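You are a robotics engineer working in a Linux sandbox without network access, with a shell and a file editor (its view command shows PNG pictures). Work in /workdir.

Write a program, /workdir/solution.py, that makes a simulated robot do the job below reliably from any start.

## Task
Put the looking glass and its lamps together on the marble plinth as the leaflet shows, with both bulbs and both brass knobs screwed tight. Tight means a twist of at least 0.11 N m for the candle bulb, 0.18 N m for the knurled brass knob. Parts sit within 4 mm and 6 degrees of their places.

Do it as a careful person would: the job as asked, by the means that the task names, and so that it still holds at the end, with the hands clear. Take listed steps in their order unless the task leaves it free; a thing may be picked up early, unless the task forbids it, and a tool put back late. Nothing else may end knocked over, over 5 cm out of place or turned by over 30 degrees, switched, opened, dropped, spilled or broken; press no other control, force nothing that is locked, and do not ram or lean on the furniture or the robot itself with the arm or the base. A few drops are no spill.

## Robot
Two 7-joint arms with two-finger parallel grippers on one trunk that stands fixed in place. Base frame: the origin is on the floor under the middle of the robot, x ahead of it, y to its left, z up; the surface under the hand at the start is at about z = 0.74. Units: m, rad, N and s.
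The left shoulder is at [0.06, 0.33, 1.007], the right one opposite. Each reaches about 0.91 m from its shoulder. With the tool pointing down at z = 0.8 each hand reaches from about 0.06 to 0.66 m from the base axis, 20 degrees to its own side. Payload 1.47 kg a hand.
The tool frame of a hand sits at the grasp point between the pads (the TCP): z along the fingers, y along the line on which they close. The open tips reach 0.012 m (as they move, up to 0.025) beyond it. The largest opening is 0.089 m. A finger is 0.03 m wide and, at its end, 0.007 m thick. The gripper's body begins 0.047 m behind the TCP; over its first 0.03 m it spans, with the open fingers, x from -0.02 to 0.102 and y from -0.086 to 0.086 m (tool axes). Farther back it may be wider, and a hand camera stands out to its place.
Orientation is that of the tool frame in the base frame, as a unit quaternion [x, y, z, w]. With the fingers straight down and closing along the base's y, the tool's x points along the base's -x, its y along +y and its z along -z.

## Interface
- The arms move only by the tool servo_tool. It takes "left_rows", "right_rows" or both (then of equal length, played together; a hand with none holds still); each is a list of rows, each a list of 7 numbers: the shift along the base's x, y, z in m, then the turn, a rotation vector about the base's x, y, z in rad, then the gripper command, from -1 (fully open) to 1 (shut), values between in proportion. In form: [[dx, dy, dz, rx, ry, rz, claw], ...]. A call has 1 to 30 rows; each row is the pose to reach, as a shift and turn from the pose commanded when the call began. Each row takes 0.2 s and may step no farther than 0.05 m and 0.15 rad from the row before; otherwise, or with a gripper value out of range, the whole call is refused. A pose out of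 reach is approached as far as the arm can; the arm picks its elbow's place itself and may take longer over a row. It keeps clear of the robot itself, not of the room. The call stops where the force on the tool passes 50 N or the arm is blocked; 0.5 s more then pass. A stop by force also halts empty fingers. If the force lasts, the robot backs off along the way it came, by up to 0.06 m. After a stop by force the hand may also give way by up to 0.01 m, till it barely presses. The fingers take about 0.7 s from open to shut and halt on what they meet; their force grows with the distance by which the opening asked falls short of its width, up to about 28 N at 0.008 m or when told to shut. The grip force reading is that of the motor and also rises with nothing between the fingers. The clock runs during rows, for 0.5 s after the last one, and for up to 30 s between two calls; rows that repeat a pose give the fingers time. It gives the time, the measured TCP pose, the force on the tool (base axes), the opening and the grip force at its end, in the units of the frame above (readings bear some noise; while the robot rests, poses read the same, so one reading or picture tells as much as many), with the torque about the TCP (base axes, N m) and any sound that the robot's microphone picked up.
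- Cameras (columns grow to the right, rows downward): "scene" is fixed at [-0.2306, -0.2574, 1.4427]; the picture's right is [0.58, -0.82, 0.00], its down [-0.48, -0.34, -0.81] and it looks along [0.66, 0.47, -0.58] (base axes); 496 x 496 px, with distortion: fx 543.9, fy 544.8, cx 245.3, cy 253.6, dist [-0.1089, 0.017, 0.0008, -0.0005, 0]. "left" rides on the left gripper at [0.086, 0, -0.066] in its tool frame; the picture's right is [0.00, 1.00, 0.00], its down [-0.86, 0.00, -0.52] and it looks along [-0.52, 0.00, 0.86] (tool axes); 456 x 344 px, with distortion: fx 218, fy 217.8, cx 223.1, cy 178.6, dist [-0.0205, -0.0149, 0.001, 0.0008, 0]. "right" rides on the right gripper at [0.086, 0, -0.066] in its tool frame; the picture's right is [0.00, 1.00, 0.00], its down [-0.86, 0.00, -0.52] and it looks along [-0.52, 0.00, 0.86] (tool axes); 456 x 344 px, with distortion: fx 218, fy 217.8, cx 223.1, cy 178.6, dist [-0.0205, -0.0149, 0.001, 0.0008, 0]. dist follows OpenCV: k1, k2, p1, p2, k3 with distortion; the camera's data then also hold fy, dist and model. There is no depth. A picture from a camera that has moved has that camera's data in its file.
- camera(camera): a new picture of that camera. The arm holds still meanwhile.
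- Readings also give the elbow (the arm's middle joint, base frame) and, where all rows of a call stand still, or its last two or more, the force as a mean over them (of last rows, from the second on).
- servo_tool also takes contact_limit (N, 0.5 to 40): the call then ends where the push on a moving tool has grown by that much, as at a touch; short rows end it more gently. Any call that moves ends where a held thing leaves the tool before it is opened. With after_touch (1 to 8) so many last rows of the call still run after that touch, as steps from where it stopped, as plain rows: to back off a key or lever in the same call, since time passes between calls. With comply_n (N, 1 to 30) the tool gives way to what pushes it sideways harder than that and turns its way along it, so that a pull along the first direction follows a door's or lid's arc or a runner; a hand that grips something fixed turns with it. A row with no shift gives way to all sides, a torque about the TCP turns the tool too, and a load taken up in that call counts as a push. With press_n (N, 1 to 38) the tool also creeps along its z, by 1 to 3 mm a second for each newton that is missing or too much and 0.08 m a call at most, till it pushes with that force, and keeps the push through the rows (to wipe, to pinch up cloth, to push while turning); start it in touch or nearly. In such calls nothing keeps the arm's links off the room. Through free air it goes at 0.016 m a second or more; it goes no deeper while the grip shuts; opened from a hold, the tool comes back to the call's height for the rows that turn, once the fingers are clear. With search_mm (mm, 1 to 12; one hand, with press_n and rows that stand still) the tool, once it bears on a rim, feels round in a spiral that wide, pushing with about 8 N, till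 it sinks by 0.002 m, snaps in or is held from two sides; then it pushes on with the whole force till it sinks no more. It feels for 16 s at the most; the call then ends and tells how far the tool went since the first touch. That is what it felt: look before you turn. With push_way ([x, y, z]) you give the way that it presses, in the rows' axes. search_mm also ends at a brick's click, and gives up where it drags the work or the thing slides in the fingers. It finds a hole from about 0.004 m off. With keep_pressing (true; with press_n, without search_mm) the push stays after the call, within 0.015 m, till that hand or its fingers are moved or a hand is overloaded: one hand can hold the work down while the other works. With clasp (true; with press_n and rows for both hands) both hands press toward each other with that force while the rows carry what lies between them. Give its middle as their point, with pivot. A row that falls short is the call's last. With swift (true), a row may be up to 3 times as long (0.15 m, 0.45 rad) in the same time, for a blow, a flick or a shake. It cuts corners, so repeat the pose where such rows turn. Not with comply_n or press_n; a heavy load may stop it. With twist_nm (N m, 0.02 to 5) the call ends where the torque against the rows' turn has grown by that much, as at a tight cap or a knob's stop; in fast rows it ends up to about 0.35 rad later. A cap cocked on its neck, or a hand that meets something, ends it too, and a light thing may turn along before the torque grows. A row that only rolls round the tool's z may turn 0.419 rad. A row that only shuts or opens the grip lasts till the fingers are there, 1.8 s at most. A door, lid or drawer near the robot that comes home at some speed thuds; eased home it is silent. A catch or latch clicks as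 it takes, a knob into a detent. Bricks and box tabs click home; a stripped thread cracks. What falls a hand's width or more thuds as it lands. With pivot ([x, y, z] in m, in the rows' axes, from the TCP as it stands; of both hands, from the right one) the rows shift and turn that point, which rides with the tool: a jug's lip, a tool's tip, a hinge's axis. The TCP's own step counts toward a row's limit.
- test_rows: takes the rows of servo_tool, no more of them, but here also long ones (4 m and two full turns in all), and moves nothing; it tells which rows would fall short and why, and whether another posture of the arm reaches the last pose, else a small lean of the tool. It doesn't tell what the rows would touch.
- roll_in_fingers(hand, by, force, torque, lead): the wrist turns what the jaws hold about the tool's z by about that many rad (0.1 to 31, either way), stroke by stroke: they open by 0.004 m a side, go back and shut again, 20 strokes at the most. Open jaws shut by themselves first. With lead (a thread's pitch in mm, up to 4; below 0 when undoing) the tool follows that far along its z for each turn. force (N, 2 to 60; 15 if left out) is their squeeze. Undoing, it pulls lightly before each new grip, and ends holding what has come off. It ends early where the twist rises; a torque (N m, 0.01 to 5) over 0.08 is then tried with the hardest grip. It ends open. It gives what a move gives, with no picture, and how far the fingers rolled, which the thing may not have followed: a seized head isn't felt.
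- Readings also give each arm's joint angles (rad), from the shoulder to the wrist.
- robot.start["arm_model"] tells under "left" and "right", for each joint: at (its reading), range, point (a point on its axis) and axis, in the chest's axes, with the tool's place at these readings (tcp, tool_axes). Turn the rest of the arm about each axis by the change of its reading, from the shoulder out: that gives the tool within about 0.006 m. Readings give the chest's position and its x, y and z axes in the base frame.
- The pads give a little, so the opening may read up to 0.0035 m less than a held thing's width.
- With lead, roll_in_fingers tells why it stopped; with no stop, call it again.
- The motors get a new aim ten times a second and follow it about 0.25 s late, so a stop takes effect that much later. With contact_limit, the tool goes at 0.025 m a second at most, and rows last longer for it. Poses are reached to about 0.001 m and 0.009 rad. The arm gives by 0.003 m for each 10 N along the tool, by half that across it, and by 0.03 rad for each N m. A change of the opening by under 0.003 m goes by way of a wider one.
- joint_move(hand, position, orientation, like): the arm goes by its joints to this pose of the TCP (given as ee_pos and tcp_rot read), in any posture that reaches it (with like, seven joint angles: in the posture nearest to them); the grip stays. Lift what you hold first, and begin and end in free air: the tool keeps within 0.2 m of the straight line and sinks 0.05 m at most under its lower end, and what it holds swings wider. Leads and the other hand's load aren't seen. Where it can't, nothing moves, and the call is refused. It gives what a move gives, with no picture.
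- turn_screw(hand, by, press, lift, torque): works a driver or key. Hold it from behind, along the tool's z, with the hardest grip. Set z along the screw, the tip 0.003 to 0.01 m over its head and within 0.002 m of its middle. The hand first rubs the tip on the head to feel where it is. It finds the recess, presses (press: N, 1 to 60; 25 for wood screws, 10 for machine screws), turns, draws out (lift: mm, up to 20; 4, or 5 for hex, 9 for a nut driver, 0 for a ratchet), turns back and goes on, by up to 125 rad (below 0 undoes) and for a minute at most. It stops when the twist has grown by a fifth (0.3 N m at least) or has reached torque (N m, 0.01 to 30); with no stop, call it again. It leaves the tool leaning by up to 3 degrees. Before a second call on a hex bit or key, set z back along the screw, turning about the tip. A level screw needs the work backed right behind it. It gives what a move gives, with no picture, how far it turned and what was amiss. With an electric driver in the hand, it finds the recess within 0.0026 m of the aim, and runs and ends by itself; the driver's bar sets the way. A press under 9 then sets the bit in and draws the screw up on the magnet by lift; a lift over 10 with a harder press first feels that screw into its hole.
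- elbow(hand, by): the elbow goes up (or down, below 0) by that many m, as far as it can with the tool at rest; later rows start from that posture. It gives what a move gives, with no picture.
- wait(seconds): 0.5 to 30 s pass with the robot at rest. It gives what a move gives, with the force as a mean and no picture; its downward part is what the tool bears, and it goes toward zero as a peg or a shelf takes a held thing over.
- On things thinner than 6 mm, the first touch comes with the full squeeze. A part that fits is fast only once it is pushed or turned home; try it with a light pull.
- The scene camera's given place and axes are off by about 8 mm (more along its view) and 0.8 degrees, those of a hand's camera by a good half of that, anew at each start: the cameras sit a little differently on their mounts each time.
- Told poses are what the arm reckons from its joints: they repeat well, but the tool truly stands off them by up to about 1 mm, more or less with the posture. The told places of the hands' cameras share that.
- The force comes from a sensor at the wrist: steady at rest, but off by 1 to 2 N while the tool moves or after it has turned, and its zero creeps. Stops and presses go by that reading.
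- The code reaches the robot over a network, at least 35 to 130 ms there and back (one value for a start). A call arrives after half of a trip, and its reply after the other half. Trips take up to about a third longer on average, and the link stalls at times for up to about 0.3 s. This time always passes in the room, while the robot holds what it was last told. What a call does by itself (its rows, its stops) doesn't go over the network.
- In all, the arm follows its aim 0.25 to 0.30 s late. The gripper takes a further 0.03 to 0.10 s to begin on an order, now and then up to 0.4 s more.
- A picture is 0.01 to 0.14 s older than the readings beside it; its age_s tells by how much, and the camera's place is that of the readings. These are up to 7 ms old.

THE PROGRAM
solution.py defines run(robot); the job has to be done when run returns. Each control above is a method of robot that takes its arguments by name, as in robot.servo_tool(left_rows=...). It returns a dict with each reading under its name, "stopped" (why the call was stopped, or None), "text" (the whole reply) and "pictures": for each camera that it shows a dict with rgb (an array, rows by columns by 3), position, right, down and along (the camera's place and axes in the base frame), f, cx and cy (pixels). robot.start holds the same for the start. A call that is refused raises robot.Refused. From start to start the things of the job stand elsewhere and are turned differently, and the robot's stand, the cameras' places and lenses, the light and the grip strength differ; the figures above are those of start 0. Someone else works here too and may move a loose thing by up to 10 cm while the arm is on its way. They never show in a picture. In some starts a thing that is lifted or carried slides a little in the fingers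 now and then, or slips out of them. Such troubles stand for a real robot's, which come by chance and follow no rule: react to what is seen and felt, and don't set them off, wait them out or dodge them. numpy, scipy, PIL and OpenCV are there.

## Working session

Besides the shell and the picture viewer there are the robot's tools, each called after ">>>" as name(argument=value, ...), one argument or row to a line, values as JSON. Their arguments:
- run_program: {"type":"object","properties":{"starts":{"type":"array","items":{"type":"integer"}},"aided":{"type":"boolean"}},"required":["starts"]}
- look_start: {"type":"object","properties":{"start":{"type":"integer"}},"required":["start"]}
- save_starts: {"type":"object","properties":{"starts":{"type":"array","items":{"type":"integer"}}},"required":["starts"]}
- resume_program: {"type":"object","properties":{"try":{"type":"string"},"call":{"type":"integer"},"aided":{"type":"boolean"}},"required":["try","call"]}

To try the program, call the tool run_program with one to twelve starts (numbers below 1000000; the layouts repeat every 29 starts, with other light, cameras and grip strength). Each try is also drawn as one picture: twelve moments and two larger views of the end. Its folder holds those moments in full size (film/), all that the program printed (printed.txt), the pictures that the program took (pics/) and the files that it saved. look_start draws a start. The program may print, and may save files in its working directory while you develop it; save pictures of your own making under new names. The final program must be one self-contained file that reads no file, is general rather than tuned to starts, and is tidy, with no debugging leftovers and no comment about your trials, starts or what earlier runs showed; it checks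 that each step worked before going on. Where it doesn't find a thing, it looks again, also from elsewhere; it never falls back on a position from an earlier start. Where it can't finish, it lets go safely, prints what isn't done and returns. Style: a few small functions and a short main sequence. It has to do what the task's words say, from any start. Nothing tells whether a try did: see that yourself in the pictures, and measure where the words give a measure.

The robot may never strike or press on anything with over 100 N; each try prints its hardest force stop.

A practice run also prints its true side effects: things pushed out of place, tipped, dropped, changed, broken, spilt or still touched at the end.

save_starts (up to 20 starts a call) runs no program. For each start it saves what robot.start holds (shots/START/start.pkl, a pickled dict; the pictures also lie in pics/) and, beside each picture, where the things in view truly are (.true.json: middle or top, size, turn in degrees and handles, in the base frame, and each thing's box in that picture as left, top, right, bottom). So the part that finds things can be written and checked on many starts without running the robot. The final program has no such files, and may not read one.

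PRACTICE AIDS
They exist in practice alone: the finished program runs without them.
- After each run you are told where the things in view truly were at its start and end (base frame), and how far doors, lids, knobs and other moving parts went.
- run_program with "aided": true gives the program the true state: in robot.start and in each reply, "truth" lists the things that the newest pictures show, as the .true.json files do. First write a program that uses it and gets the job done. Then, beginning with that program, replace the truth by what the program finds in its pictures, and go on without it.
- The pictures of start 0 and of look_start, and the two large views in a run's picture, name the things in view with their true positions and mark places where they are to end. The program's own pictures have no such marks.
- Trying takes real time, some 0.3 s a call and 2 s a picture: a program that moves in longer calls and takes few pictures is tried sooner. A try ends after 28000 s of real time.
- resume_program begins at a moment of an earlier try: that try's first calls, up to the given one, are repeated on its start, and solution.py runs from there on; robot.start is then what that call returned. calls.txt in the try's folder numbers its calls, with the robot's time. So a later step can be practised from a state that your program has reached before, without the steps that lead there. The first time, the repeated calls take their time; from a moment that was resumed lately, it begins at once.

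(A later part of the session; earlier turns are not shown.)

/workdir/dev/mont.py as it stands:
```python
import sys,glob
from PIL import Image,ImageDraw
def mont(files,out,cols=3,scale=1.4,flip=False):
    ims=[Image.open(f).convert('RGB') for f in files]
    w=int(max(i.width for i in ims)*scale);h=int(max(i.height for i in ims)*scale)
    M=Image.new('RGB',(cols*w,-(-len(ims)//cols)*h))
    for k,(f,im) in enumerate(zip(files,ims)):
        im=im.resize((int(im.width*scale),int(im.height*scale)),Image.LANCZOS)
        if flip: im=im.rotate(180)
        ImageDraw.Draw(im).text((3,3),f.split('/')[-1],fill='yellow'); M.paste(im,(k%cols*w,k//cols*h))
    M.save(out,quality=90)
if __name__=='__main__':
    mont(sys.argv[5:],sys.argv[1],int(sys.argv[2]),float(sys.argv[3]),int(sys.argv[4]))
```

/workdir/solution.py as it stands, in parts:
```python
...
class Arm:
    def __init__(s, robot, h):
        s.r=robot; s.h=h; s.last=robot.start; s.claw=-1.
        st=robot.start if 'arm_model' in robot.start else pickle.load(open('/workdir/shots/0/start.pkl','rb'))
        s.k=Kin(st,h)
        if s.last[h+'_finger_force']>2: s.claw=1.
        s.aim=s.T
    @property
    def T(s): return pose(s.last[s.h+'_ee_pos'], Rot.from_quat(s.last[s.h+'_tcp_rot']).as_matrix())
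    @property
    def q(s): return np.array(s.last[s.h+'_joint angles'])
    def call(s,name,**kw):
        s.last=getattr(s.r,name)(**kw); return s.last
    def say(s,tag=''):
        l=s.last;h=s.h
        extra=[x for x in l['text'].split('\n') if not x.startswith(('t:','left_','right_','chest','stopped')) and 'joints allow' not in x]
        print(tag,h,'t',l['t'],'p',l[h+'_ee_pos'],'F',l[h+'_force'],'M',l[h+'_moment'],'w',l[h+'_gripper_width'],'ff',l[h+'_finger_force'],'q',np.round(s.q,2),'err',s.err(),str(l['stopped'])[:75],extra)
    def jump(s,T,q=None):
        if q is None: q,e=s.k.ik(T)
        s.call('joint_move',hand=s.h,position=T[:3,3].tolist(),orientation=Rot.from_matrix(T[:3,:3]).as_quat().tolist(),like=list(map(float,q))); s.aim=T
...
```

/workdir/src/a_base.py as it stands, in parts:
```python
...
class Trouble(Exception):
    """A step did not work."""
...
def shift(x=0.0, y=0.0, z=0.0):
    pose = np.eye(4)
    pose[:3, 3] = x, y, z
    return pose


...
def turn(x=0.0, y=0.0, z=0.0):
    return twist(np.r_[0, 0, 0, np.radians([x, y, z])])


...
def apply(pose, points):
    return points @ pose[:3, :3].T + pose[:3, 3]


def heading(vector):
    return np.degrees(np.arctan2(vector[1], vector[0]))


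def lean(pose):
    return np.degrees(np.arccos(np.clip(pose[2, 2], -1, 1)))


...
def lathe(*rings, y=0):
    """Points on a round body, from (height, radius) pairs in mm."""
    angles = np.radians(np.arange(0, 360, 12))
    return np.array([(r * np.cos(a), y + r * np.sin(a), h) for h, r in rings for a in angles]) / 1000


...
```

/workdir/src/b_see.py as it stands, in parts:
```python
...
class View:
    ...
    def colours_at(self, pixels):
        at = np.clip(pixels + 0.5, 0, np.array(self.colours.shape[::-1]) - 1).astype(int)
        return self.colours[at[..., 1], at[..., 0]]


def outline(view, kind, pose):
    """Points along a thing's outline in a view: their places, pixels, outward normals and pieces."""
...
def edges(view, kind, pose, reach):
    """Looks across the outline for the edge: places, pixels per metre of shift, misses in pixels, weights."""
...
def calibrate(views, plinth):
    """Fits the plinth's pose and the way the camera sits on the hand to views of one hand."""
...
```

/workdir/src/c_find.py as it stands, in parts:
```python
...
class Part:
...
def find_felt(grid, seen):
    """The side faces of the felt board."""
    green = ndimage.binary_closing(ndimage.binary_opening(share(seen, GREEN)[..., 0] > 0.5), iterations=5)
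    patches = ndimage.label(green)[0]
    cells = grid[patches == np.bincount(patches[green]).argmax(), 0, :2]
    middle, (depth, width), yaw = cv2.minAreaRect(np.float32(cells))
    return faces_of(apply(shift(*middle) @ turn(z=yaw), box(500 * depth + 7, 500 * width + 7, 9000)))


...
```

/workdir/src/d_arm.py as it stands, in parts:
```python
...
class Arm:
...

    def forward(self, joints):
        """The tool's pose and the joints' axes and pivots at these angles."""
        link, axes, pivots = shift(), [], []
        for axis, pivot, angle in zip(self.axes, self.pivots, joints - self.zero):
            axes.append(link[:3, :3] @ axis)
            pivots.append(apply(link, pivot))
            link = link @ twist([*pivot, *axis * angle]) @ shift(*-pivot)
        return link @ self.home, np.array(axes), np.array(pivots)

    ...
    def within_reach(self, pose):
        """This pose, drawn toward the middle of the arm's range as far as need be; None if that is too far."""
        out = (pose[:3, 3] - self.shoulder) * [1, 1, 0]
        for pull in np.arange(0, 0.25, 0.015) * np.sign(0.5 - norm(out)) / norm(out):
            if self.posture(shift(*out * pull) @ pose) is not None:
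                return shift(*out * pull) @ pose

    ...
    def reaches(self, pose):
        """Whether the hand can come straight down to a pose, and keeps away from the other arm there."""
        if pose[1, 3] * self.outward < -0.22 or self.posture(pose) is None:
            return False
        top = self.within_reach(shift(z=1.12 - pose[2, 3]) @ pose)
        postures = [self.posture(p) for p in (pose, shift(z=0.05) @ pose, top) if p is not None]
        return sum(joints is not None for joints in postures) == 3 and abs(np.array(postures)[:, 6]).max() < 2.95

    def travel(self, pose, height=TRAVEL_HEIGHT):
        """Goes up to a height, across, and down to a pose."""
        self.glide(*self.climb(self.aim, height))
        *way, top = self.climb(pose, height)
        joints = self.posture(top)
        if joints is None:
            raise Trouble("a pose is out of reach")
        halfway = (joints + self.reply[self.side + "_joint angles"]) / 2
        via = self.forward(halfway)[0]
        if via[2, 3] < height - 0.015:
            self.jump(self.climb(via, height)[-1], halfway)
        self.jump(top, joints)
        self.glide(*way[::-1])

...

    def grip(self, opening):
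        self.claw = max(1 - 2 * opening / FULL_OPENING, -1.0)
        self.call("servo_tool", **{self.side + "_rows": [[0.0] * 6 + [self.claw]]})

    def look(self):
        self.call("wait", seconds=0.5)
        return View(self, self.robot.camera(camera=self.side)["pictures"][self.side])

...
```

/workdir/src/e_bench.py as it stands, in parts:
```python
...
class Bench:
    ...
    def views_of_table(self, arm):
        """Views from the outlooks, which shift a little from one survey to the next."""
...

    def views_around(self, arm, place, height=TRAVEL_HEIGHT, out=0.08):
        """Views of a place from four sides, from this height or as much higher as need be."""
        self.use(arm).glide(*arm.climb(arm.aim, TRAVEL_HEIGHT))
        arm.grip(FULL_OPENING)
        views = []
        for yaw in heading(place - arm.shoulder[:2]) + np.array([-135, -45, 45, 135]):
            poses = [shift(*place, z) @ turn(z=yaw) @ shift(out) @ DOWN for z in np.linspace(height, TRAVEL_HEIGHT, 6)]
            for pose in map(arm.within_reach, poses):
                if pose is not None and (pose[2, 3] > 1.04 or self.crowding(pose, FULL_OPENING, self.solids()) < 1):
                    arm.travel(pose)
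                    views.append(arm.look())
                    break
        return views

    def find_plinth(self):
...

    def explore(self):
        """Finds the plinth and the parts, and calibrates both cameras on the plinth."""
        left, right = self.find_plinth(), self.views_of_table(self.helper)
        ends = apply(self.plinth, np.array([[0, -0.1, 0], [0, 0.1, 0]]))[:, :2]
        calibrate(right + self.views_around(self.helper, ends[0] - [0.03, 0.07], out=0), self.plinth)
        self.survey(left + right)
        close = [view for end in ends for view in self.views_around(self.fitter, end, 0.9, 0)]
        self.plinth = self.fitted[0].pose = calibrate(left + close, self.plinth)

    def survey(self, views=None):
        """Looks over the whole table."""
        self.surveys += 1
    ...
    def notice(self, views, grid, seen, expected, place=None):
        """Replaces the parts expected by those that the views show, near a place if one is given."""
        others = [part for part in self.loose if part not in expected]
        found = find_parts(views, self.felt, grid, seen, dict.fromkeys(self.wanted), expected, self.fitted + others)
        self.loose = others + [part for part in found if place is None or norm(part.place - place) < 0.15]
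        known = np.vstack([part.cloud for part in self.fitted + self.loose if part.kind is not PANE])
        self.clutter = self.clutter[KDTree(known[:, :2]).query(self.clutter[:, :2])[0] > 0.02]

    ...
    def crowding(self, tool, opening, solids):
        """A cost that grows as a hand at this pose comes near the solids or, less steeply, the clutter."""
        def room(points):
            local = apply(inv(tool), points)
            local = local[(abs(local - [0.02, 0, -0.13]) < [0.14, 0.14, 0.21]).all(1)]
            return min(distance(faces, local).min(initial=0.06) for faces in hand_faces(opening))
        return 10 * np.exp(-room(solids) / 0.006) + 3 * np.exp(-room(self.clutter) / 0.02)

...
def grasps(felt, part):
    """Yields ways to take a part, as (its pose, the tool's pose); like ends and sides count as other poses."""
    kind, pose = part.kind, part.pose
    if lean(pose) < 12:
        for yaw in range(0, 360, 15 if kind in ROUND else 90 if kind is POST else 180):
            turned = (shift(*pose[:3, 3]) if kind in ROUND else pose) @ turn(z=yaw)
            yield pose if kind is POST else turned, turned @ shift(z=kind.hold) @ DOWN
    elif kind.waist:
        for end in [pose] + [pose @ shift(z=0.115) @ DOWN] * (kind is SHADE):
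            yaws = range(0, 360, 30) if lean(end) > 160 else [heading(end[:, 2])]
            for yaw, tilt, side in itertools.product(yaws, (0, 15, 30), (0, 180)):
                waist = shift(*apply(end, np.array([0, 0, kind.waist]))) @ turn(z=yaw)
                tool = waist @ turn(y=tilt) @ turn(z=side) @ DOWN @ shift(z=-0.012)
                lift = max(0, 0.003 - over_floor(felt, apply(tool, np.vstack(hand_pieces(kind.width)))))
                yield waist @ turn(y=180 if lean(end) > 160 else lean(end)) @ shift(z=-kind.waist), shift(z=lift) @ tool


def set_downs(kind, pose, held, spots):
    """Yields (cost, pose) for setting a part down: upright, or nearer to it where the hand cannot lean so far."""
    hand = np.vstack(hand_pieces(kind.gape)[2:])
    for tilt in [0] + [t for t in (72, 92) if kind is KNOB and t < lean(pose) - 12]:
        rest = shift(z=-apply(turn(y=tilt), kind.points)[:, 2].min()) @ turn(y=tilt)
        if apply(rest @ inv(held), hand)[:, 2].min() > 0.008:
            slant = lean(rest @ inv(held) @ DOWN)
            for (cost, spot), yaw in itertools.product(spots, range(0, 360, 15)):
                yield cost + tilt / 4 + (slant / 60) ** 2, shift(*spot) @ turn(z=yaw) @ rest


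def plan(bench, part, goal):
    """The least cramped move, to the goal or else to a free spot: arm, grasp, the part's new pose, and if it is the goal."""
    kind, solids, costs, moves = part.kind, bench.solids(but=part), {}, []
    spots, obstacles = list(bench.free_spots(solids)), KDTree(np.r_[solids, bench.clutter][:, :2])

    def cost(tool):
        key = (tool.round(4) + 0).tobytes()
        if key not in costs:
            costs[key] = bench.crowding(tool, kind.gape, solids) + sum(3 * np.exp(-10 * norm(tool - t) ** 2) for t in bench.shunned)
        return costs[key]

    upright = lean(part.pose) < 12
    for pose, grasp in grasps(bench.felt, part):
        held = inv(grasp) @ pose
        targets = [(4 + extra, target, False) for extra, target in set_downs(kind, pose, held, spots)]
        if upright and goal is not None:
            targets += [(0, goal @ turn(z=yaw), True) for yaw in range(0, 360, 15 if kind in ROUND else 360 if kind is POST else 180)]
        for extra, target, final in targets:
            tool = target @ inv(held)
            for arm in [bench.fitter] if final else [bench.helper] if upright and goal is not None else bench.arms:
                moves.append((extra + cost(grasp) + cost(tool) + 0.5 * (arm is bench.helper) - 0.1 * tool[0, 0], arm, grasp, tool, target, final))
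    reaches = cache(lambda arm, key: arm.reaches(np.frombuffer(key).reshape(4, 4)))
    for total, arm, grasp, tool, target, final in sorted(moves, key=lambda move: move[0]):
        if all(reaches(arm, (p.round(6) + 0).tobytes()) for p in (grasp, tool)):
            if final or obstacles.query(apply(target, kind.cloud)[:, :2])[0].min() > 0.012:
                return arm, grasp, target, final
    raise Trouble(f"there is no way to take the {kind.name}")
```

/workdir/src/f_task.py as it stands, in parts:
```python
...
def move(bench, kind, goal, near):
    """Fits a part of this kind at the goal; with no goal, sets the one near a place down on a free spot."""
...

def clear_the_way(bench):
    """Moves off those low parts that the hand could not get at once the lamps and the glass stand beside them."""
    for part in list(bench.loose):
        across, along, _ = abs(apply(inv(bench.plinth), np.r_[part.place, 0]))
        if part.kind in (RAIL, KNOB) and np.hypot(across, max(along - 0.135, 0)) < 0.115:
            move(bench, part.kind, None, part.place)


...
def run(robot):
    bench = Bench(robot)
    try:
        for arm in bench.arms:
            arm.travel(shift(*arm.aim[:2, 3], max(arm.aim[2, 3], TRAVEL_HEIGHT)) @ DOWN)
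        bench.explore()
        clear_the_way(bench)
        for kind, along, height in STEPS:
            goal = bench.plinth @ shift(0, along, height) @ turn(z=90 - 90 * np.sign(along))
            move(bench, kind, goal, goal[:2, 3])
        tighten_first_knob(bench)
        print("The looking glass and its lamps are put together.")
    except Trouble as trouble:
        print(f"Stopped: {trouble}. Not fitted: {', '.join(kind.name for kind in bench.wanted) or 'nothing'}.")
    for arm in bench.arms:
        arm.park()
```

View /workdir/v/a.jpg

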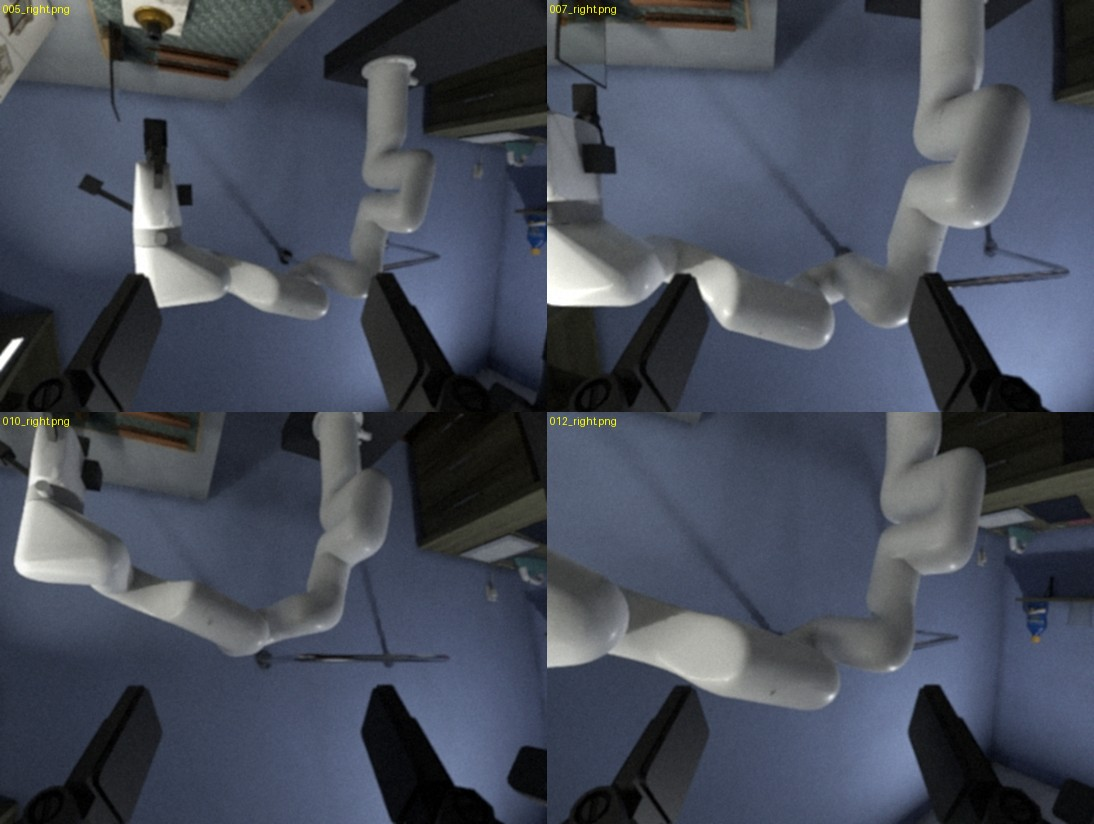

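```bash
cd /workdir && cat >> src/b_see.py <<'E'


def likeness(views, kind, pose):
    """From 0 to 1: how much of the outline lies on an edge, with each piece's colour inside it and not outside."""
    sharp, bounded, pieces = [], [], []
    for view in views:
        _, rates, misses, weights = edges(view, kind, pose, 4)
        _, pixels, normals, piece = outline(view, kind, pose)
        slack = 0.7 + norm(rates, axis=1) / 2000
        inner, outer = (view.colours_at(pixels + normals * k * slack[:, None]) & np.array(kind.colours)[piece] > 0 for k in (-1.7, 3.5))
        seen = weights > 0
        sharp += list((np.minimum(2 * weights, 1) * np.exp(-(misses / slack) ** 2))[seen])
        bounded += list((inner & ~outer | (kind is PANE))[seen])
        pieces += list(piece[seen])
    shares = np.bincount(pieces + [9], bounded + [0]) / (np.bincount(pieces + [9]) + 2)
    return sum(sharp) / (len(sharp) + 5) * min(1, shares[0] / 0.7) * (min(1, shares[1] / 0.3) if kind is POST else 1)
E
cd dev; export OMP_NUM_THREADS=1 OPENBLAS_NUM_THREADS=1; (python tplan2.py 0 1 >/tmp/a 2>&1 & python tplan2.py 3 6 >/tmp/b 2>&1; wait; cat /tmp/a /tmp/b); python mont.py ../v/a.jpg 2 1 0 ../v/m{0,1,3,6}.png
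```

```text
0 felt [[-1.0, 0.0, 0.0, 0.257], [0.0, -1.0, -0.0, -0.165], [-0.0, 1.0, -0.0, -0.605], [1.0, 0.0, 0.0, -0.559]] clutter 6152 solids 5745 spots 6
  bulb [0.546 0.179] 0.74 lean 0: left final True pick yaw 180 tilt 0 c 1.1 -> [0.465 0.083] yaw 45 tilt 0 rest 0 c 0.3 1s
  bulb [ 0.268 -0.183] 0.55 lean 0: left final True pick yaw -120 tilt 0 c 0.2 -> [0.465 0.083] yaw 45 tilt 0 rest 0 c 0.3 1s
  shade [ 0.413 -0.   ] 0.71 lean 0: left final True pick yaw 30 tilt 0 c 0.2 -> [0.465 0.083] yaw -0 tilt 0 rest 0 c 0.1 1s
  shade [0.325 0.123] 0.61 lean 0: left final True pick yaw 90 tilt 0 c 0.1 -> [0.465 0.083] yaw 30 tilt 0 rest 0 c 0.2 1s
  post [0.361 0.57 ] 0.82 lean 90: left final False pick yaw 180 tilt 30 c 0.4 -> [0.34 0.43] yaw 90 tilt 60 rest 0 c 0.2 2s
  post [0.361 0.498] 0.81 lean 90: left final False pick yaw -180 tilt 30 c 0.4 -> [0.31 0.46] yaw 150 tilt 60 rest 0 c 0.4 2s
  pane [0.535 0.504] 0.62 lean 0: left final True pick yaw 90 tilt 0 c 0.1 -> [0.465 0.218] yaw 90 tilt 0 rest 0 c 0.1 0s
  rail [0.36  0.277] 0.71 lean 0: left final True pick yaw -78 tilt 0 c 0.7 -> [0.465 0.218] yaw 90 tilt 0 rest 0 c 0.1 0s
  knob [ 0.46  -0.083] 0.55 lean 0: left final True pick yaw -45 tilt 0 c 0.6 -> [0.465 0.143] yaw -0 tilt 0 rest 0 c 0.1 1s
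  knob [ 0.391 -0.141] 0.51 lean 0: left final True pick yaw -30 tilt 0 c 0.4 -> [0.465 0.143] yaw -0 tilt 0 rest 0 c 0.1 1s
1 felt [[-1.0, 0.0, 0.0, 0.305], [0.0, -1.0, -0.0, -0.261], [-0.0, 1.0, -0.0, -0.503], [1.0, 0.0, 0.0, -0.613]] clutter 5180 solids 5745 spots 6
  bulb [ 0.608 -0.237] 0.77 lean 0: right final False pick yaw -105 tilt 0 c 0.9 -> [0.35 0.22] yaw -45 tilt 0 rest 0 c 0.2 1s
  bulb [ 0.411 -0.068] 0.73 lean 0: left final True pick yaw 30 tilt 0 c 0.8 -> [ 0.515 -0.018] yaw 60 tilt 0 rest 0 c 0.3 1s
  shade [ 0.3   -0.027] 0.68 lean 1: left final True pick yaw 135 tilt 0 c 0.1 -> [ 0.515 -0.018] yaw -60 tilt 0 rest 0 c 0.1 1s
  shade [ 0.547 -0.12 ] 0.39 lean 0: left final True pick yaw -165 tilt 0 c 0.2 -> [ 0.515 -0.018] yaw 60 tilt 0 rest 0 c 0.1 0s
  post [0.414 0.468] 0.76 lean 91: left final False pick yaw 180 tilt 30 c 0.5 -> [0.35 0.27] yaw -135 tilt 61 rest 0 c 0.1 1s
  post [0.414 0.397] 0.68 lean 90: left final False pick yaw 0 tilt 15 c 0.6 -> [0.35 0.33] yaw 60 tilt 75 rest 0 c 0.2 2s
  pane [0.586 0.403] 0.63 lean 0: left final True pick yaw 90 tilt 0 c 0.1 -> [0.515 0.117] yaw 90 tilt 0 rest 0 c 0.1 0s
  rail [0.375 0.136] 0.62 lean 0: left final True pick yaw 41 tilt 0 c 0.2 -> [0.515 0.117] yaw 90 tilt 0 rest 0 c 0.1 0s
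  knob [ 0.405 -0.343] 0.68 lean 68: right final False pick yaw 76 tilt 30 c 1.6 -> [0.35 0.22] yaw 15 tilt 38 rest 0 c 0.2 1s
  knob [ 0.48  -0.245] 0.44 lean 64: right final False pick yaw 64 tilt 15 c 92.4 -> [0.35 0.22] yaw 15 tilt 49 rest 0 c 0.2 1s
3 felt [[-1.0, 0.0, 0.0, 0.401], [0.0, -1.0, -0.0, -0.213], [-0.0, 1.0, -0.0, -0.545], [1.0, 0.0, 0.0, -0.709]] clutter 3233 solids 6717 spots 5
  bulb [0.695 0.154] 0.60 lean 0: left final True pick yaw 180 tilt 0 c 2.3 -> [0.615 0.034] yaw -45 tilt 0 rest 0 c 0.3 0s
   bulb [ 0.753 -0.102] there is no way to take the bulb
  shade [ 0.515 -0.304] 0.64 lean 89: right final False pick yaw -98 tilt 30 c 0.1 -> [0.45 0.08] yaw -0 tilt 61 rest 0 c 0.2 1s
  shade [ 0.621 -0.113] 0.56 lean 0: right final False pick yaw 0 tilt 0 c 0.2 -> [0.45 0.08] yaw 45 tilt 0 rest 0 c 0.2 1s
  post [0.511 0.517] 0.75 lean 92: left final False pick yaw 1 tilt 15 c 0.6 -> [0.45 0.32] yaw -45 tilt 77 rest 0 c 0.2 1s
  post [0.511 0.449] 0.72 lean 90: left final False pick yaw -0 tilt 15 c 0.6 -> [0.45 0.38] yaw 45 tilt 75 rest 0 c 0.2 1s
  pane [0.684 0.454] 0.61 lean 0: left final True pick yaw 90 tilt 0 c 0.2 -> [0.615 0.169] yaw -90 tilt 0 rest 0 c 0.1 0s
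  pane [ 0.469 -0.084] 0.31 lean 0: left final True pick yaw -46 tilt 0 c 0.3 -> [0.615 0.169] yaw -90 tilt 0 rest 0 c 0.1 0s
  rail [0.461 0.16 ] 0.69 lean 0: left final True pick yaw 145 tilt 0 c 0.2 -> [0.615 0.169] yaw -90 tilt 0 rest 0 c 0.1 0s
  knob [ 0.502 -0.112] 0.49 lean 0: left final True pick yaw 90 tilt 0 c 3417.6 -> [0.615 0.094] yaw 15 tilt 0 rest 0 c 0.1 1s
  knob [0.492 0.026] 0.48 lean 0: left final True pick yaw 90 tilt 0 c 0.7 -> [0.615 0.094] yaw 15 tilt 0 rest 0 c 0.1 1s
6 felt [[-1.0, 0.0, 0.0, 0.257], [0.0, -1.0, -0.0, -0.165], [-0.0, 1.0, -0.0, -0.599], [1.0, 0.0, 0.0, -0.559]] clutter 5745 solids 5745 spots 9
  bulb [ 0.464 -0.026] 0.77 lean 0: left final True pick yaw -90 tilt 0 c 0.1 -> [0.465 0.083] yaw 0 tilt 0 rest 0 c 0.3 1s
  bulb [ 0.319 -0.188] 0.71 lean 74: left final False pick yaw -87 tilt 30 c 2.2 -> [0.32 0.12] yaw 75 tilt 44 rest 0 c 0.2 1s
  shade [0.263 0.027] 0.69 lean 0: left final True pick yaw 45 tilt 0 c 0.2 -> [0.465 0.083] yaw 0 tilt 0 rest 0 c 0.1 1s
  shade [ 0.409 -0.272] 0.69 lean 88: right final False pick yaw -81 tilt 30 c 0.2 -> [ 0.51 -0.12] yaw 30 tilt 62 rest 0 c 0.4 1s
  post [0.36  0.498] 0.79 lean 90: left final False pick yaw -180 tilt 30 c 0.4 -> [0.35 0.47] yaw -90 tilt 60 rest 0 c 0.2 2s
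  post [0.36 0.57] 0.68 lean 90: left final False pick yaw 180 tilt 30 c 0.4 -> [0.32 0.12] yaw 75 tilt 60 rest 0 c 0.2 2s
  pane [0.535 0.503] 0.60 lean 0: left final True pick yaw 90 tilt 0 c 0.1 -> [0.465 0.218] yaw -90 tilt 0 rest 0 c 0.1 0s
   rail [0.254 0.211] there is no way to take the rail
  knob [0.623 0.213] 0.67 lean 108: left final False pick yaw 2 tilt 30 c 2.4 -> [ 0.51 -0.12] yaw -90 tilt 6 rest 72 c 0.2 3s
  knob [0.445 0.429] 0.52 lean 0: left final True pick yaw 90 tilt 0 c 1.1 -> [0.465 0.143] yaw 0 tilt 0 rest 0 c 0.1 1s
```

View /workdir/v/a.jpg

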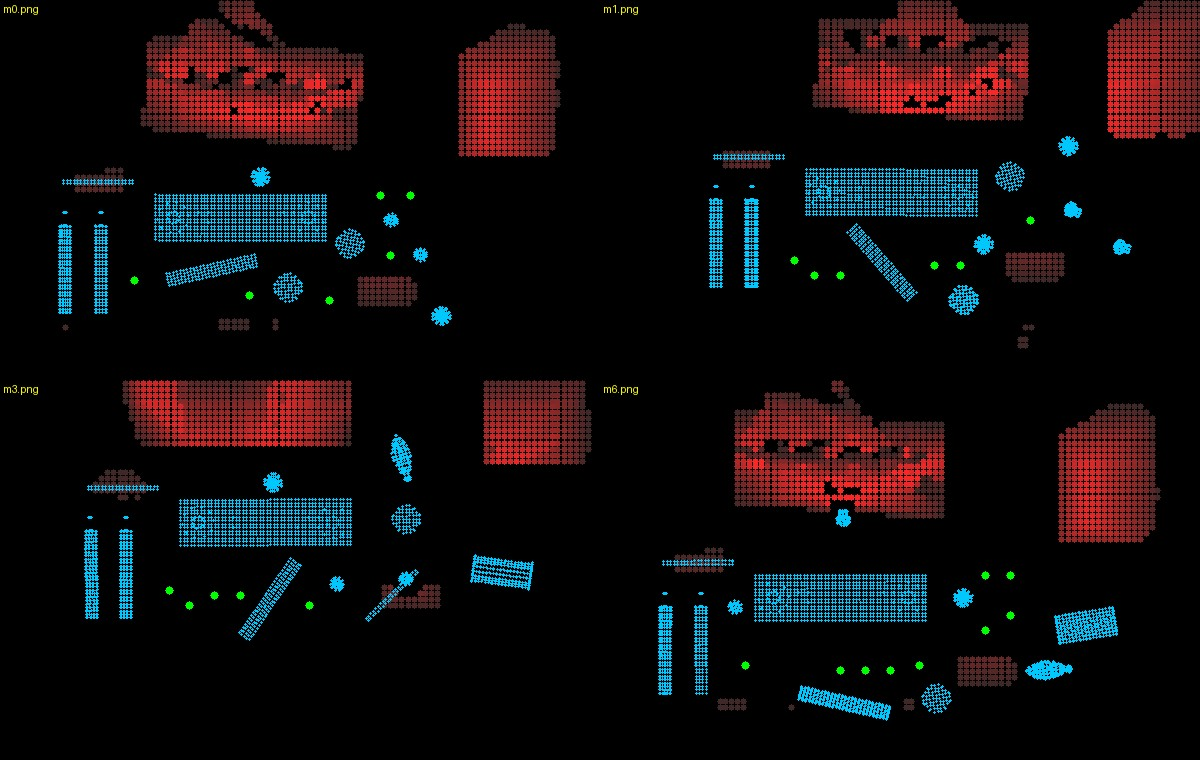

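```bash
cd /workdir && cat > dev/ed.py <<'E'
import re
def sub(f,a,b,n=1):
    p='/workdir/src/'+[x for x in __import__('os').listdir('/workdir/src') if x.startswith(f+'_')][0]; s=open(p).read()
    assert a in s,('missing',f,a[:60]); open(p,'w').write(s.replace(a,b) if n==0 else s.replace(a,b,n))
def fn(f,name,new):
    """replace a function or method"""
    p='/workdir/src/'+[x for x in __import__('os').listdir('/workdir/src') if x.startswith(f+'_')][0]; s=open(p).read()
    m=re.search(r'^( *)def '+name+r'\(.*\n(?:\n*\1 .*\n)*',s,re.M); assert m,name
    open(p,'w').write(s[:m.start()]+(new.strip('\n')+'\n' if new else '')+(s[m.end():] if new else s[m.end():].lstrip('\n')))
E
cd dev && python - <<'E'
from ed import *
sub('c','500 * depth + 7, 500 * width + 7','500 * depth + 14, 500 * width + 14')
fn('e','views_around','''
    def views_around(self, arm, place, out=0.05):
        """Views of a place from four sides, from as low as the things around it allow."""
        near = [p[norm(p[:, :2] - place, axis=1) < out + r, 2] for p, r in ((self.solids(pedestals=False), 0.2), (self.clutter, 0.12))]
        height = min(np.concatenate(near).max(initial=0.865) + 0.035, TRAVEL_HEIGHT)
        yaws = heading(place - arm.shoulder[:2]) + np.array([-135, -45, 45, 135])
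        views = []
        for yaw in yaws[::-1] if arm.joints[6] > 0 else yaws:
            pose = self.use(arm).within_reach(shift(*place, height) @ turn(z=yaw) @ shift(out) @ DOWN)
            if pose is not None:
                arm.travel(pose, height if views else TRAVEL_HEIGHT)
                arm.grip(FULL_OPENING)
                views.append(arm.look())
        return views
''')
fn('e','explore','''
    def explore(self):
        """Finds the plinth and the parts, and calibrates both cameras on the plinth."""
        left, right = self.find_plinth(), self.views_of_table(self.helper)
        calibrate(right, self.plinth)
        self.survey(left + right)
        aside, *ends = apply(self.plinth, np.array([[-0.03, -0.17, 0], [0, -0.1, 0], [0, 0.1, 0]]))[:, :2]
        calibrate(right + self.views_around(self.helper, aside, 0), self.plinth)
        close = [view for end in ends for view in self.views_around(self.fitter, end, 0)]
        self.plinth = self.fitted[0].pose = calibrate(left + close, self.plinth)
''')
fn('e','solids','''
    def solids(self, but=None, pedestals=True):
        """Points on the known parts and on the arms' pedestals."""
        columns = [arm.shoulder + lathe(*[(z, 75) for z in range(-260, 200, 25)]) for arm in self.arms if pedestals]
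        return np.vstack(columns + [part.cloud for part in self.fitted + self.loose if part is not but])
''')
sub('e','''        self.loose = others + [part for part in found if place is None or norm(part.place - place) < 0.15]
''','''        found = sorted(others + [p for p in found if place is None or norm(p.place - place) < 0.15], key=lambda p: -p.score)
        self.loose = [p for kind in dict.fromkeys(self.wanted) for p in [p for p in found if p.kind is kind][:self.wanted.count(kind)]]
''')
sub('e','itertools.product(yaws, (0, 15, 30), (0, 180))','itertools.product(yaws, range(-30, 31, 15), (0, 180))')
sub('e','''    for tilt in [0] + [t for t in (72, 92) if kind is KNOB and t < lean(pose) - 12]:''','''    for tilt in [0] if lean(pose) < 12 else [0, 72, 92] if kind is KNOB else [0, 90]:''')
sub('e','cost + tilt / 4 +','cost + tilt / 18 +')
sub('e','''        if all(reaches(''','''        if total < 45 and all(reaches(''')
sub('d','''    def forward(''','''    @property
    def joints(self):
        return np.array(self.reply[self.side + "_joint angles"])

    def forward(''')
sub('d','(joints + self.reply[self.side + "_joint angles"]) / 2','(joints + self.joints) / 2')
fn('d','grip','''
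    def grip(self, opening):
        before, self.claw = self.claw, max(1 - 2 * opening / FULL_OPENING, -1.0)
        if self.claw != before:
            self.call("servo_tool", **{self.side + "_rows": [[0.0] * 6 + [self.claw]]})
''')
fn('f','clear_the_way','''
def clear_the_way(bench, coming):
    """Moves off those parts that the hand could hardly get at once the coming one is fitted."""
    def trouble(part, standing):
        solids = np.vstack([other.cloud for other in standing])
        return min((bench.crowding(tool, part.kind.gape, solids) for _, tool in grasps(bench.felt, part)), default=0)
    for part in list(bench.loose):
        if part.kind is not coming.kind and trouble(part, bench.fitted + [coming]) > trouble(part, bench.fitted[:1]) + 1.5:
            move(bench, part.kind, None, part.place)
''')
sub('f','''        clear_the_way(bench)
''','')
sub('f','''            move(bench, kind, goal, goal[:2, 3])''','''            clear_the_way(bench, Part(kind, goal))
            move(bench, kind, goal, goal[:2, 3])''')
E
cat > hooks.py <<'E'


# ================================================================ DEV HOOKS
import sys as _sys, pickle as _pk, time as _time, traceback as _tb, os as _os
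np.set_printoptions(precision=4, suppress=True, linewidth=220)
_S = dict(truth=[], n=0, t=0, calls=0, log=None)
def _log(*a): print(f"[{_S['t']:.0f}|c{_S['calls']}|v{_S['n']}]", *a, file=_S['log'])
def _mid(kind, pose):
    P = kind.points; return apply(pose, (P.min(0) + P.max(0)) / 2)
def _cmp(kind, pose):
    c = _mid(kind, pose); T = [t for t in _S['truth'] if t['name'].endswith(kind.name) and 'centre' in t]
    s = f"{kind.name}@{c.round(4)} lean {lean(pose):.1f}"
    if not T: return s
    t = min(T, key=lambda t: norm(t['centre'] - c))
    return s + f" ERR {((c - t['centre']) * 1000).round(1)} true tilt {t.get('tilt')}" + (f" yaw {heading(pose[:,0]):.1f}/{t.get('yaw')}" if kind not in ROUND else '')
def _wrap(owner, name, after=None, before=None):
    f = owner[name] if isinstance(owner, dict) else getattr(owner, name)
    def g(*a, **k):
        b = before(*a, **k) if before else None
        r = f(*a, **k)
        if after: after(r, b, *a, **k)
        return r
    if isinstance(owner, dict): owner[name] = g
    else: setattr(owner, name, g)
class _Robot:
    def __init__(s, r): s.r = r; s.start = r.start; s.Refused = r.Refused
    def __getattr__(s, n):
        def f(**k):
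            _S['calls'] += 1
            try: r = getattr(s.r, n)(**k)
            except s.r.Refused as e: _log('REFUSED', n, str(k)[:300], e); raise
            if n == 'camera': _S['truth'] = r.get('truth') or []; _S['pic'] = r['pictures'][k['camera']]
            else:
                _S['t'] = r['t']; h = k.get('hand') or ('left' if 'left_rows' in k else 'right' if 'right_rows' in k else None)
                if h: print(_S['calls'], n, h, r['t'], r[h+'_ee_pos'], 'F', r[h+'_force'], 'M', r[h+'_moment'], 'w', r[h+'_gripper_width'], r[h+'_finger_force'], 'q', r[h+'_joint angles'], 'el', r[h+'_elbow'], r['stopped'] or '', file=_S['raw'])
                extra = [x for x in r['text'].split('\n') if not x.startswith(('t:', 'left_', 'right_', 'chest')) and 'joints allow' not in x and "row's line" not in x]
                if extra: _log('   ', n, h, extra)
            return r
        return f
def _look(v, b, arm):
    tag = [f.name for f in _tb.extract_stack() if f.name not in ('g', '_look', '<listcomp>')][-2:]
    _pk.dump(dict(n=_S['n'], call=_S['calls'], t=_S['t'], tag='/'.join(tag), hand=arm.side, T=arm.pose, w=arm.opening, mount=arm.mount, white=arm.white, truth=_S['truth'],
                  load=arm.load and (arm.load.kind.name, arm.load.pose), pic={**{k: x for k, x in _S['pic'].items() if k != 'rgb'}, 'png': cv2.imencode('.png', _S['pic']['rgb'])[1]}), _S['views']); _S['views'].flush(); _S['n'] += 1
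def _state(b): _pk.dump(dict(n=_S['n'], felt=b.felt, clutter=b.clutter, plinth=b.plinth, loose=[(p.kind.name, p.pose, p.score) for p in b.loose], fitted=[(p.kind.name, p.pose) for p in b.fitted]), _S['states']); _S['states'].flush()
_G = globals()
_wrap(Arm, 'look', _look)
_wrap(Bench, 'notice', lambda r, old, b, *a: ([_log('  found', f'{p.score:.2f}', _cmp(p.kind, p.pose)) for p in b.loose if p not in old], _state(b)), lambda b, *a: list(b.loose))
_wrap(Bench, 'survey', before=lambda *a: _log('SURVEY'))
_wrap(_G, 'calibrate', lambda r, b, views, p: _log('calib', views[0].arm.side, r[:3, 3], f'{heading(r[:,0]):.2f}', f'like {likeness(views, PLINTH, r):.2f}'))
_wrap(_G, 'move', before=lambda b, k, g, n: _log('== MOVE', k.name, None if g is None else g[:3, 3], f'real {_time.time()-_S["t0"]:.0f} cpu {_time.process_time():.0f}'))
_wrap(_G, 'plan', lambda r, _, b, part, goal: _log('  plan', r[0].side, f'pick yaw {heading(r[1][:,0]):.0f} tilt {lean(r[1]@DOWN):.0f} c {b.crowding(r[1], part.kind.gape, b.solids(part)):.1f} ->', r[2][:3, 3], f'lean {lean(r[2]):.0f}', 'FINAL' if r[3] else ''))
_wrap(_G, 'approach', lambda r, _, b, arm, part, g, views: _log('  approach', 'REPLAN' if r is None else '', _cmp(part.kind, part.pose), 'like', [round(float(likeness([v], part.kind, part.pose)), 2) for v in views[-2:]]))
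_wrap(_G, 'check_hold', lambda r, old, arm, *a: _log('  hold', 'SLID %s' % (gap(old, arm.load.pose) * 1000).round(1) if old is not arm.load.pose else '', _cmp(arm.load.kind, arm.pose @ arm.load.pose), 'w', arm.opening), lambda arm, *a: arm.load.pose)
_wrap(_G, 'lower', lambda r, _, arm, *a, **k: _log(f'  lower -> {r*1000:.1f}', arm.reply[arm.side + '_force']))
_wrap(_G, 'screw', lambda r, z, arm, *a: _log('  screw ->', r, f'dz {(arm.pose[2,3]-z)*1000:.1f}'), lambda arm, *a: arm.pose[2, 3])
def _conf(views, kind, goal):
    p = fit(views, kind, goal, [0, 1, 2]); _log('  confirm', f'{likeness(views, kind, p):.2f}', (gap(goal, p)[:3] * 1000).round(1), 'goal', _cmp(kind, goal))
_wrap(_G, 'confirm', before=_conf)
_oi = Trouble.__init__
Trouble.__init__ = lambda s, *a: (_oi(s, *a), _log('TROUBLE', *a))[0]
_run = run
def run(robot):
    _S.update(log=open('log.txt', 'w', buffering=1), raw=open('raw.txt', 'w', buffering=1), views=open('views.pkl', 'wb'), states=open('states.pkl', 'wb'), t0=_time.time())
    try: _run(_Robot(robot))
    except BaseException: _log(_tb.format_exc()); raise
    _log('END', f'real {_time.time()-_S["t0"]:.0f} cpu {_time.process_time():.0f}')
E
cat > build.sh <<'E'
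cd /workdir; cat src/*.py > solution.py; [ "$1" = final ] || cat dev/hooks.py >> solution.py; [ -n "$2" ] && cat $2 >> solution.py; python -m py_compile solution.py; wc -l solution.py
E
sh build.sh; python tplan2.py 3 6 | grep -v "post\|shade"
```

```text
1075 solution.py
3 felt [[-1.0, 0.0, 0.0, 0.394], [0.0, -1.0, -0.0, -0.22], [-0.0, 1.0, -0.0, -0.552], [1.0, 0.0, 0.0, -0.716]] clutter 3233 solids 5745 spots 7
  bulb [0.695 0.154] 0.60 lean 0: left final True pick yaw 180 tilt 0 c 2.3 -> [0.615 0.034] yaw -45 tilt 0 rest 0 c 0.3 1s
  bulb [ 0.753 -0.102] 0.48 lean 91: right final False pick yaw 15 tilt 15 c 10.1 -> [0.44 0.08] yaw -165 tilt 16 rest 90 c 0.2 2s
  pane [0.684 0.454] 0.61 lean 0: left final True pick yaw 90 tilt 0 c 0.2 -> [0.615 0.169] yaw -90 tilt 0 rest 0 c 0.1 0s
  rail [0.461 0.16 ] 0.69 lean 0: left final True pick yaw 145 tilt 0 c 0.2 -> [0.615 0.169] yaw -90 tilt 0 rest 0 c 0.1 0s
  knob [ 0.502 -0.112] 0.49 lean 0: left final True pick yaw 90 tilt 0 c 2.9 -> [0.615 0.094] yaw 15 tilt 0 rest 0 c 0.1 1s
  knob [0.492 0.026] 0.48 lean 0: left final True pick yaw 90 tilt 0 c 0.2 -> [0.615 0.094] yaw 15 tilt 0 rest 0 c 0.1 1s
6 felt [[-1.0, 0.0, 0.0, 0.25], [0.0, -1.0, -0.0, -0.172], [-0.0, 1.0, -0.0, -0.606], [1.0, 0.0, 0.0, -0.566]] clutter 5745 solids 5745 spots 9
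  bulb [ 0.464 -0.026] 0.77 lean 0: left final True pick yaw -90 tilt 0 c 0.1 -> [0.465 0.083] yaw 0 tilt 0 rest 0 c 0.3 1s
  bulb [ 0.319 -0.188] 0.71 lean 74: left final False pick yaw -87 tilt 30 c 2.2 -> [0.32 0.13] yaw 75 tilt 44 rest 0 c 0.2 3s
  pane [0.535 0.503] 0.60 lean 0: left final True pick yaw 90 tilt 0 c 0.1 -> [0.465 0.218] yaw -90 tilt 0 rest 0 c 0.1 0s
  rail [0.253 0.212] 0.73 lean 0: right final False pick yaw 77 tilt 0 c 0.1 -> [0.31 0.19] yaw -0 tilt 0 rest 0 c 0.2 1s
  knob [0.623 0.213] 0.67 lean 108: left final False pick yaw 2 tilt 30 c 2.4 -> [ 0.52 -0.12] yaw -15 tilt 6 rest 72 c 0.3 4s
  knob [0.445 0.429] 0.52 lean 0: left final True pick yaw 90 tilt 0 c 1.1 -> [0.465 0.143] yaw 0 tilt 0 rest 0 c 0.1 1s
```

>>> run_program(
  starts=[0,1,6],
  aided=true,
)

```text
start 0: the program ran to its end; ended at 1146 s after 589 calls; force stops 0; side effects: vm post1 on the floor; picture: runs/021_start0/film.png
truly, at the start (base frame, m): frosted lamp shade middle [0.326, 0.123, 0.805], turned -113.0 degrees; grooved post middle [0.375, 0.568, 0.758], turned -90.0 degrees; frosted lamp shade middle [0.413, 0.0, 0.805], turned 95.0 degrees; grooved post middle [0.375, 0.498, 0.758], turned -90.0 degrees; two-sided mirror pane middle [0.535, 0.503, 0.823], turned -90.0 degrees; top rail middle [0.36, 0.276, 0.756], turned 102.0 degrees; candle bulb middle [0.546, 0.178, 0.794], turned 65.0 degrees; knurled brass knob middle [0.391, -0.141, 0.762], turned -78.0 degrees; candle bulb middle [0.269, -0.183, 0.786], turned -145.0 degrees; knurled brass knob middle [0.46, -0.083, 0.762], turned -58.0 degrees; marble plinth middle [0.465, 0.218, 0.778], turned -90.0 degrees; green felt board middle [0.405, 0.218, 0.756], turned -90.0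 degrees; looking glass leaflet middle [0.719, 0.194, 0.873], turned -96.0 degrees
truly, at the end (base frame, m): frosted lamp shade middle [0.465, 0.353, 0.838], turned 97.0 degrees; grooved post middle [0.289, 0.55, 0.848], turned -165.0 degrees; frosted lamp shade middle [0.465, 0.083, 0.838], turned -85.0 degrees; two-sided mirror pane middle [0.535, 0.503, 0.823], turned -90.0 degrees; top rail middle [0.36, 0.276, 0.756], turned 102.0 degrees; candle bulb middle [0.466, 0.084, 0.837], turned -109.0 degrees; knurled brass knob middle [0.391, -0.141, 0.762], turned -78.0 degrees; candle bulb middle [0.465, 0.352, 0.837], turned 177.0 degrees; knurled brass knob middle [0.46, -0.083, 0.762], turned -58.0 degrees; marble plinth middle [0.465, 0.218, 0.778], turned -90.0 degrees; pink t-shirt middle [0.684, -0.306, 0.781], its own corners (two of the hem, then the upper outer ends) [[0.765, -0.31, 0.745], [0.679, -0.329, 0.746], [0.663, -0.224, 0.755], [0.742, -0.365, 0.75]], the middle of its top edge [0.589, -0.253, 0.745], 16% lying open; small washing tub middle [0.69, -0.302, 0.785], turned 90.0 degrees; green felt board middle [0.405, 0.218, 0.756], turned -90.0 degrees
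truly, parts that move: pedal bin lid turns from 0 (shut) to 94 (open) degrees: -0 at the start, -0 to -0 on the way, -0 at the end
Trying again: the bulb is not where it was seen.
Trying again: the post is not where it was seen.
Trying again: joint_move was refused: it found no way there; nothing moved.
Trying again: joint_move was refused: it found no way there; nothing moved.
Trying again: stopped in row 3 (left hand): the arm was blocked (hand on something outside); the commanded pose is now the measured one.
Trying again: stopped in row 3 (left hand): the arm was blocked; the commanded pose is now the measured one.
Trying again: stopped in row 3 (left hand): the arm was blocked; the commanded pose is now the measured one.
Trying again: stopped in row 7 (left hand): the arm was blocked; the commanded pose is now the measured one.
Stopped: the post could not be fitted. Not fitted: post, post, pane, rail, knob, knob.

start 1: the program ran to its end; ended at 1587 s after 947 calls; force stops 0; side effects: vm bulb1 on the floor; picture: runs/021_start1/film.png
truly, at the start (base frame, m): frosted lamp shade middle [0.3, -0.028, 0.805], turned -118.0 degrees; grooved post middle [0.425, 0.468, 0.758], turned -90.0 degrees; frosted lamp shade middle [0.547, -0.119, 0.805], turned 111.0 degrees; grooved post middle [0.425, 0.398, 0.758], turned -90.0 degrees; two-sided mirror pane middle [0.585, 0.403, 0.823], turned -90.0 degrees; top rail middle [0.374, 0.136, 0.756], turned -139.0 degrees; candle bulb middle [0.411, -0.068, 0.794], turned -88.0 degrees; knurled brass knob middle [0.481, -0.241, 0.762], turned -143.0 degrees; candle bulb middle [0.607, -0.237, 0.794], turned 45.0 degrees; knurled brass knob middle [0.405, -0.344, 0.752], turned -73.0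 degrees; marble plinth middle [0.515, 0.118, 0.778], turned -90.0 degrees; green felt board middle [0.455, 0.118, 0.756], turned -90.0 degrees; looking glass leaflet middle [0.766, 0.057, 0.873], turned -94.0 degrees
truly, at the end (base frame, m): frosted lamp shade middle [0.3, -0.028, 0.805], turned -118.0 degrees; grooved post middle [0.425, 0.468, 0.758], turned -90.0 degrees; frosted lamp shade middle [0.547, -0.119, 0.805], turned 111.0 degrees; grooved post middle [0.425, 0.398, 0.758], turned -90.0 degrees; two-sided mirror pane middle [0.585, 0.403, 0.823], turned -90.0 degrees; top rail middle [0.374, 0.136, 0.756], turned -139.0 degrees; candle bulb middle [0.515, -0.016, 0.837], turned -51.0 degrees; knurled brass knob middle [0.481, -0.241, 0.762], turned -143.0 degrees; candle bulb middle [0.233, 0.097, 0.017], turned 15.0 degrees; knurled brass knob middle [0.405, -0.344, 0.752], turned -73.0 degrees; pink t-shirt middle [0.734, -0.406, 0.781], its own corners (two of the hem, then the upper outer ends) [[0.815, -0.409, 0.745], [0.729, -0.429, 0.746], [0.714, -0.324, 0.755], [0.792, -0.465, 0.75]], the middle of its top edge [0.639, -0.352, 0.745], 16% lying open; small washing tub middle [0.74, -0.402, 0.785], turned 90.0 degrees
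Trying again: the bulb does not get tight.
Trying again: no bulb was found.
Trying again: no bulb was found.
Trying again: no bulb was found.
Trying again: no bulb was found.
Trying again: no bulb was found.
Trying again: no bulb was found.
Stopped: the bulb could not be fitted. Not fitted: bulb, shade, shade, post, post, pane, rail, knob, knob.

start 6: the program ran to its end; ended at 2884 s after 1669 calls; force stops 0; side effects: none; picture: runs/021_start6/film.png
truly, at the start (base frame, m): frosted lamp shade middle [0.264, 0.027, 0.805], turned -49.0 degrees; grooved post middle [0.375, 0.568, 0.758], turned -90.0 degrees; frosted lamp shade middle [0.409, -0.272, 0.766], turned 9.0 degrees; grooved post middle [0.375, 0.498, 0.758], turned -90.0 degrees; two-sided mirror pane middle [0.535, 0.503, 0.823], turned -90.0 degrees; top rail middle [0.254, 0.212, 0.756], turned 77.0 degrees; candle bulb middle [0.32, -0.198, 0.756], turned 17.0 degrees; knurled brass knob middle [0.446, 0.429, 0.762], turned 18.0 degrees; candle bulb middle [0.464, -0.027, 0.794], turned -133.0 degrees; knurled brass knob middle [0.624, 0.213, 0.755], turned 71.0 degrees; marble plinth middle [0.465, 0.218, 0.778], turned -90.0 degrees; green felt board middle [0.405, 0.218, 0.756], turned -90.0 degrees; pink t-shirt middle [0.684, -0.306, 0.781], its own corners (two of the hem, then the upper outer ends) [[0.765, -0.309, 0.745], [0.679, -0.329, 0.746], [0.663, -0.224, 0.755], [0.742, -0.365, 0.75]], the middle of its top edge [0.589, -0.252, 0.745], 16% lying open; small washing tub middle [0.69, -0.302, 0.785], turned 90.0 degrees; looking glass leaflet middle [0.734, 0.22, 0.873], turned -94.0 degrees
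truly, at the end (base frame, m): frosted lamp shade middle [0.264, 0.027, 0.805], turned -49.0 degrees; grooved post middle [0.375, 0.568, 0.758], turned -90.0 degrees; frosted lamp shade middle [0.409, -0.272, 0.766], turned 9.0 degrees; grooved post middle [0.375, 0.498, 0.758], turned -90.0 degrees; two-sided mirror pane middle [0.535, 0.503, 0.823], turned -90.0 degrees; top rail middle [0.254, 0.212, 0.756], turned 77.0 degrees; candle bulb middle [0.32, -0.198, 0.756], turned 17.0 degrees; knurled brass knob middle [0.446, 0.429, 0.762], turned 18.0 degrees; candle bulb middle [0.464, -0.027, 0.794], turned -133.0 degrees; knurled brass knob middle [0.624, 0.213, 0.755], turned 71.0 degrees; marble plinth middle [0.465, 0.218, 0.778], turned -90.0 degrees; pink t-shirt middle [0.684, -0.306, 0.781], its own corners (two of the hem, then the upper outer ends) [[0.765, -0.309, 0.745], [0.679, -0.329, 0.746], [0.663, -0.224, 0.755], [0.742, -0.365, 0.75]], the middle of its top edge [0.589, -0.252, 0.745], 16% lying open; small washing tub middle [0.69, -0.302, 0.785], turned 90.0 degrees; green felt board middle [0.405, 0.218, 0.756], turned -90.0 degrees
Trying again: no bulb was found.
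Trying again: no bulb was found.
Trying again: no bulb was found.
Trying again: no bulb was found.
Trying again: no bulb was found.
Trying again: no bulb was found.
Trying again: no bulb was found.
Trying again: no bulb was found.
Stopped: the bulb could not be fitted. Not fitted: bulb, bulb, shade, shade, post, post, pane, rail, knob, knob.
```

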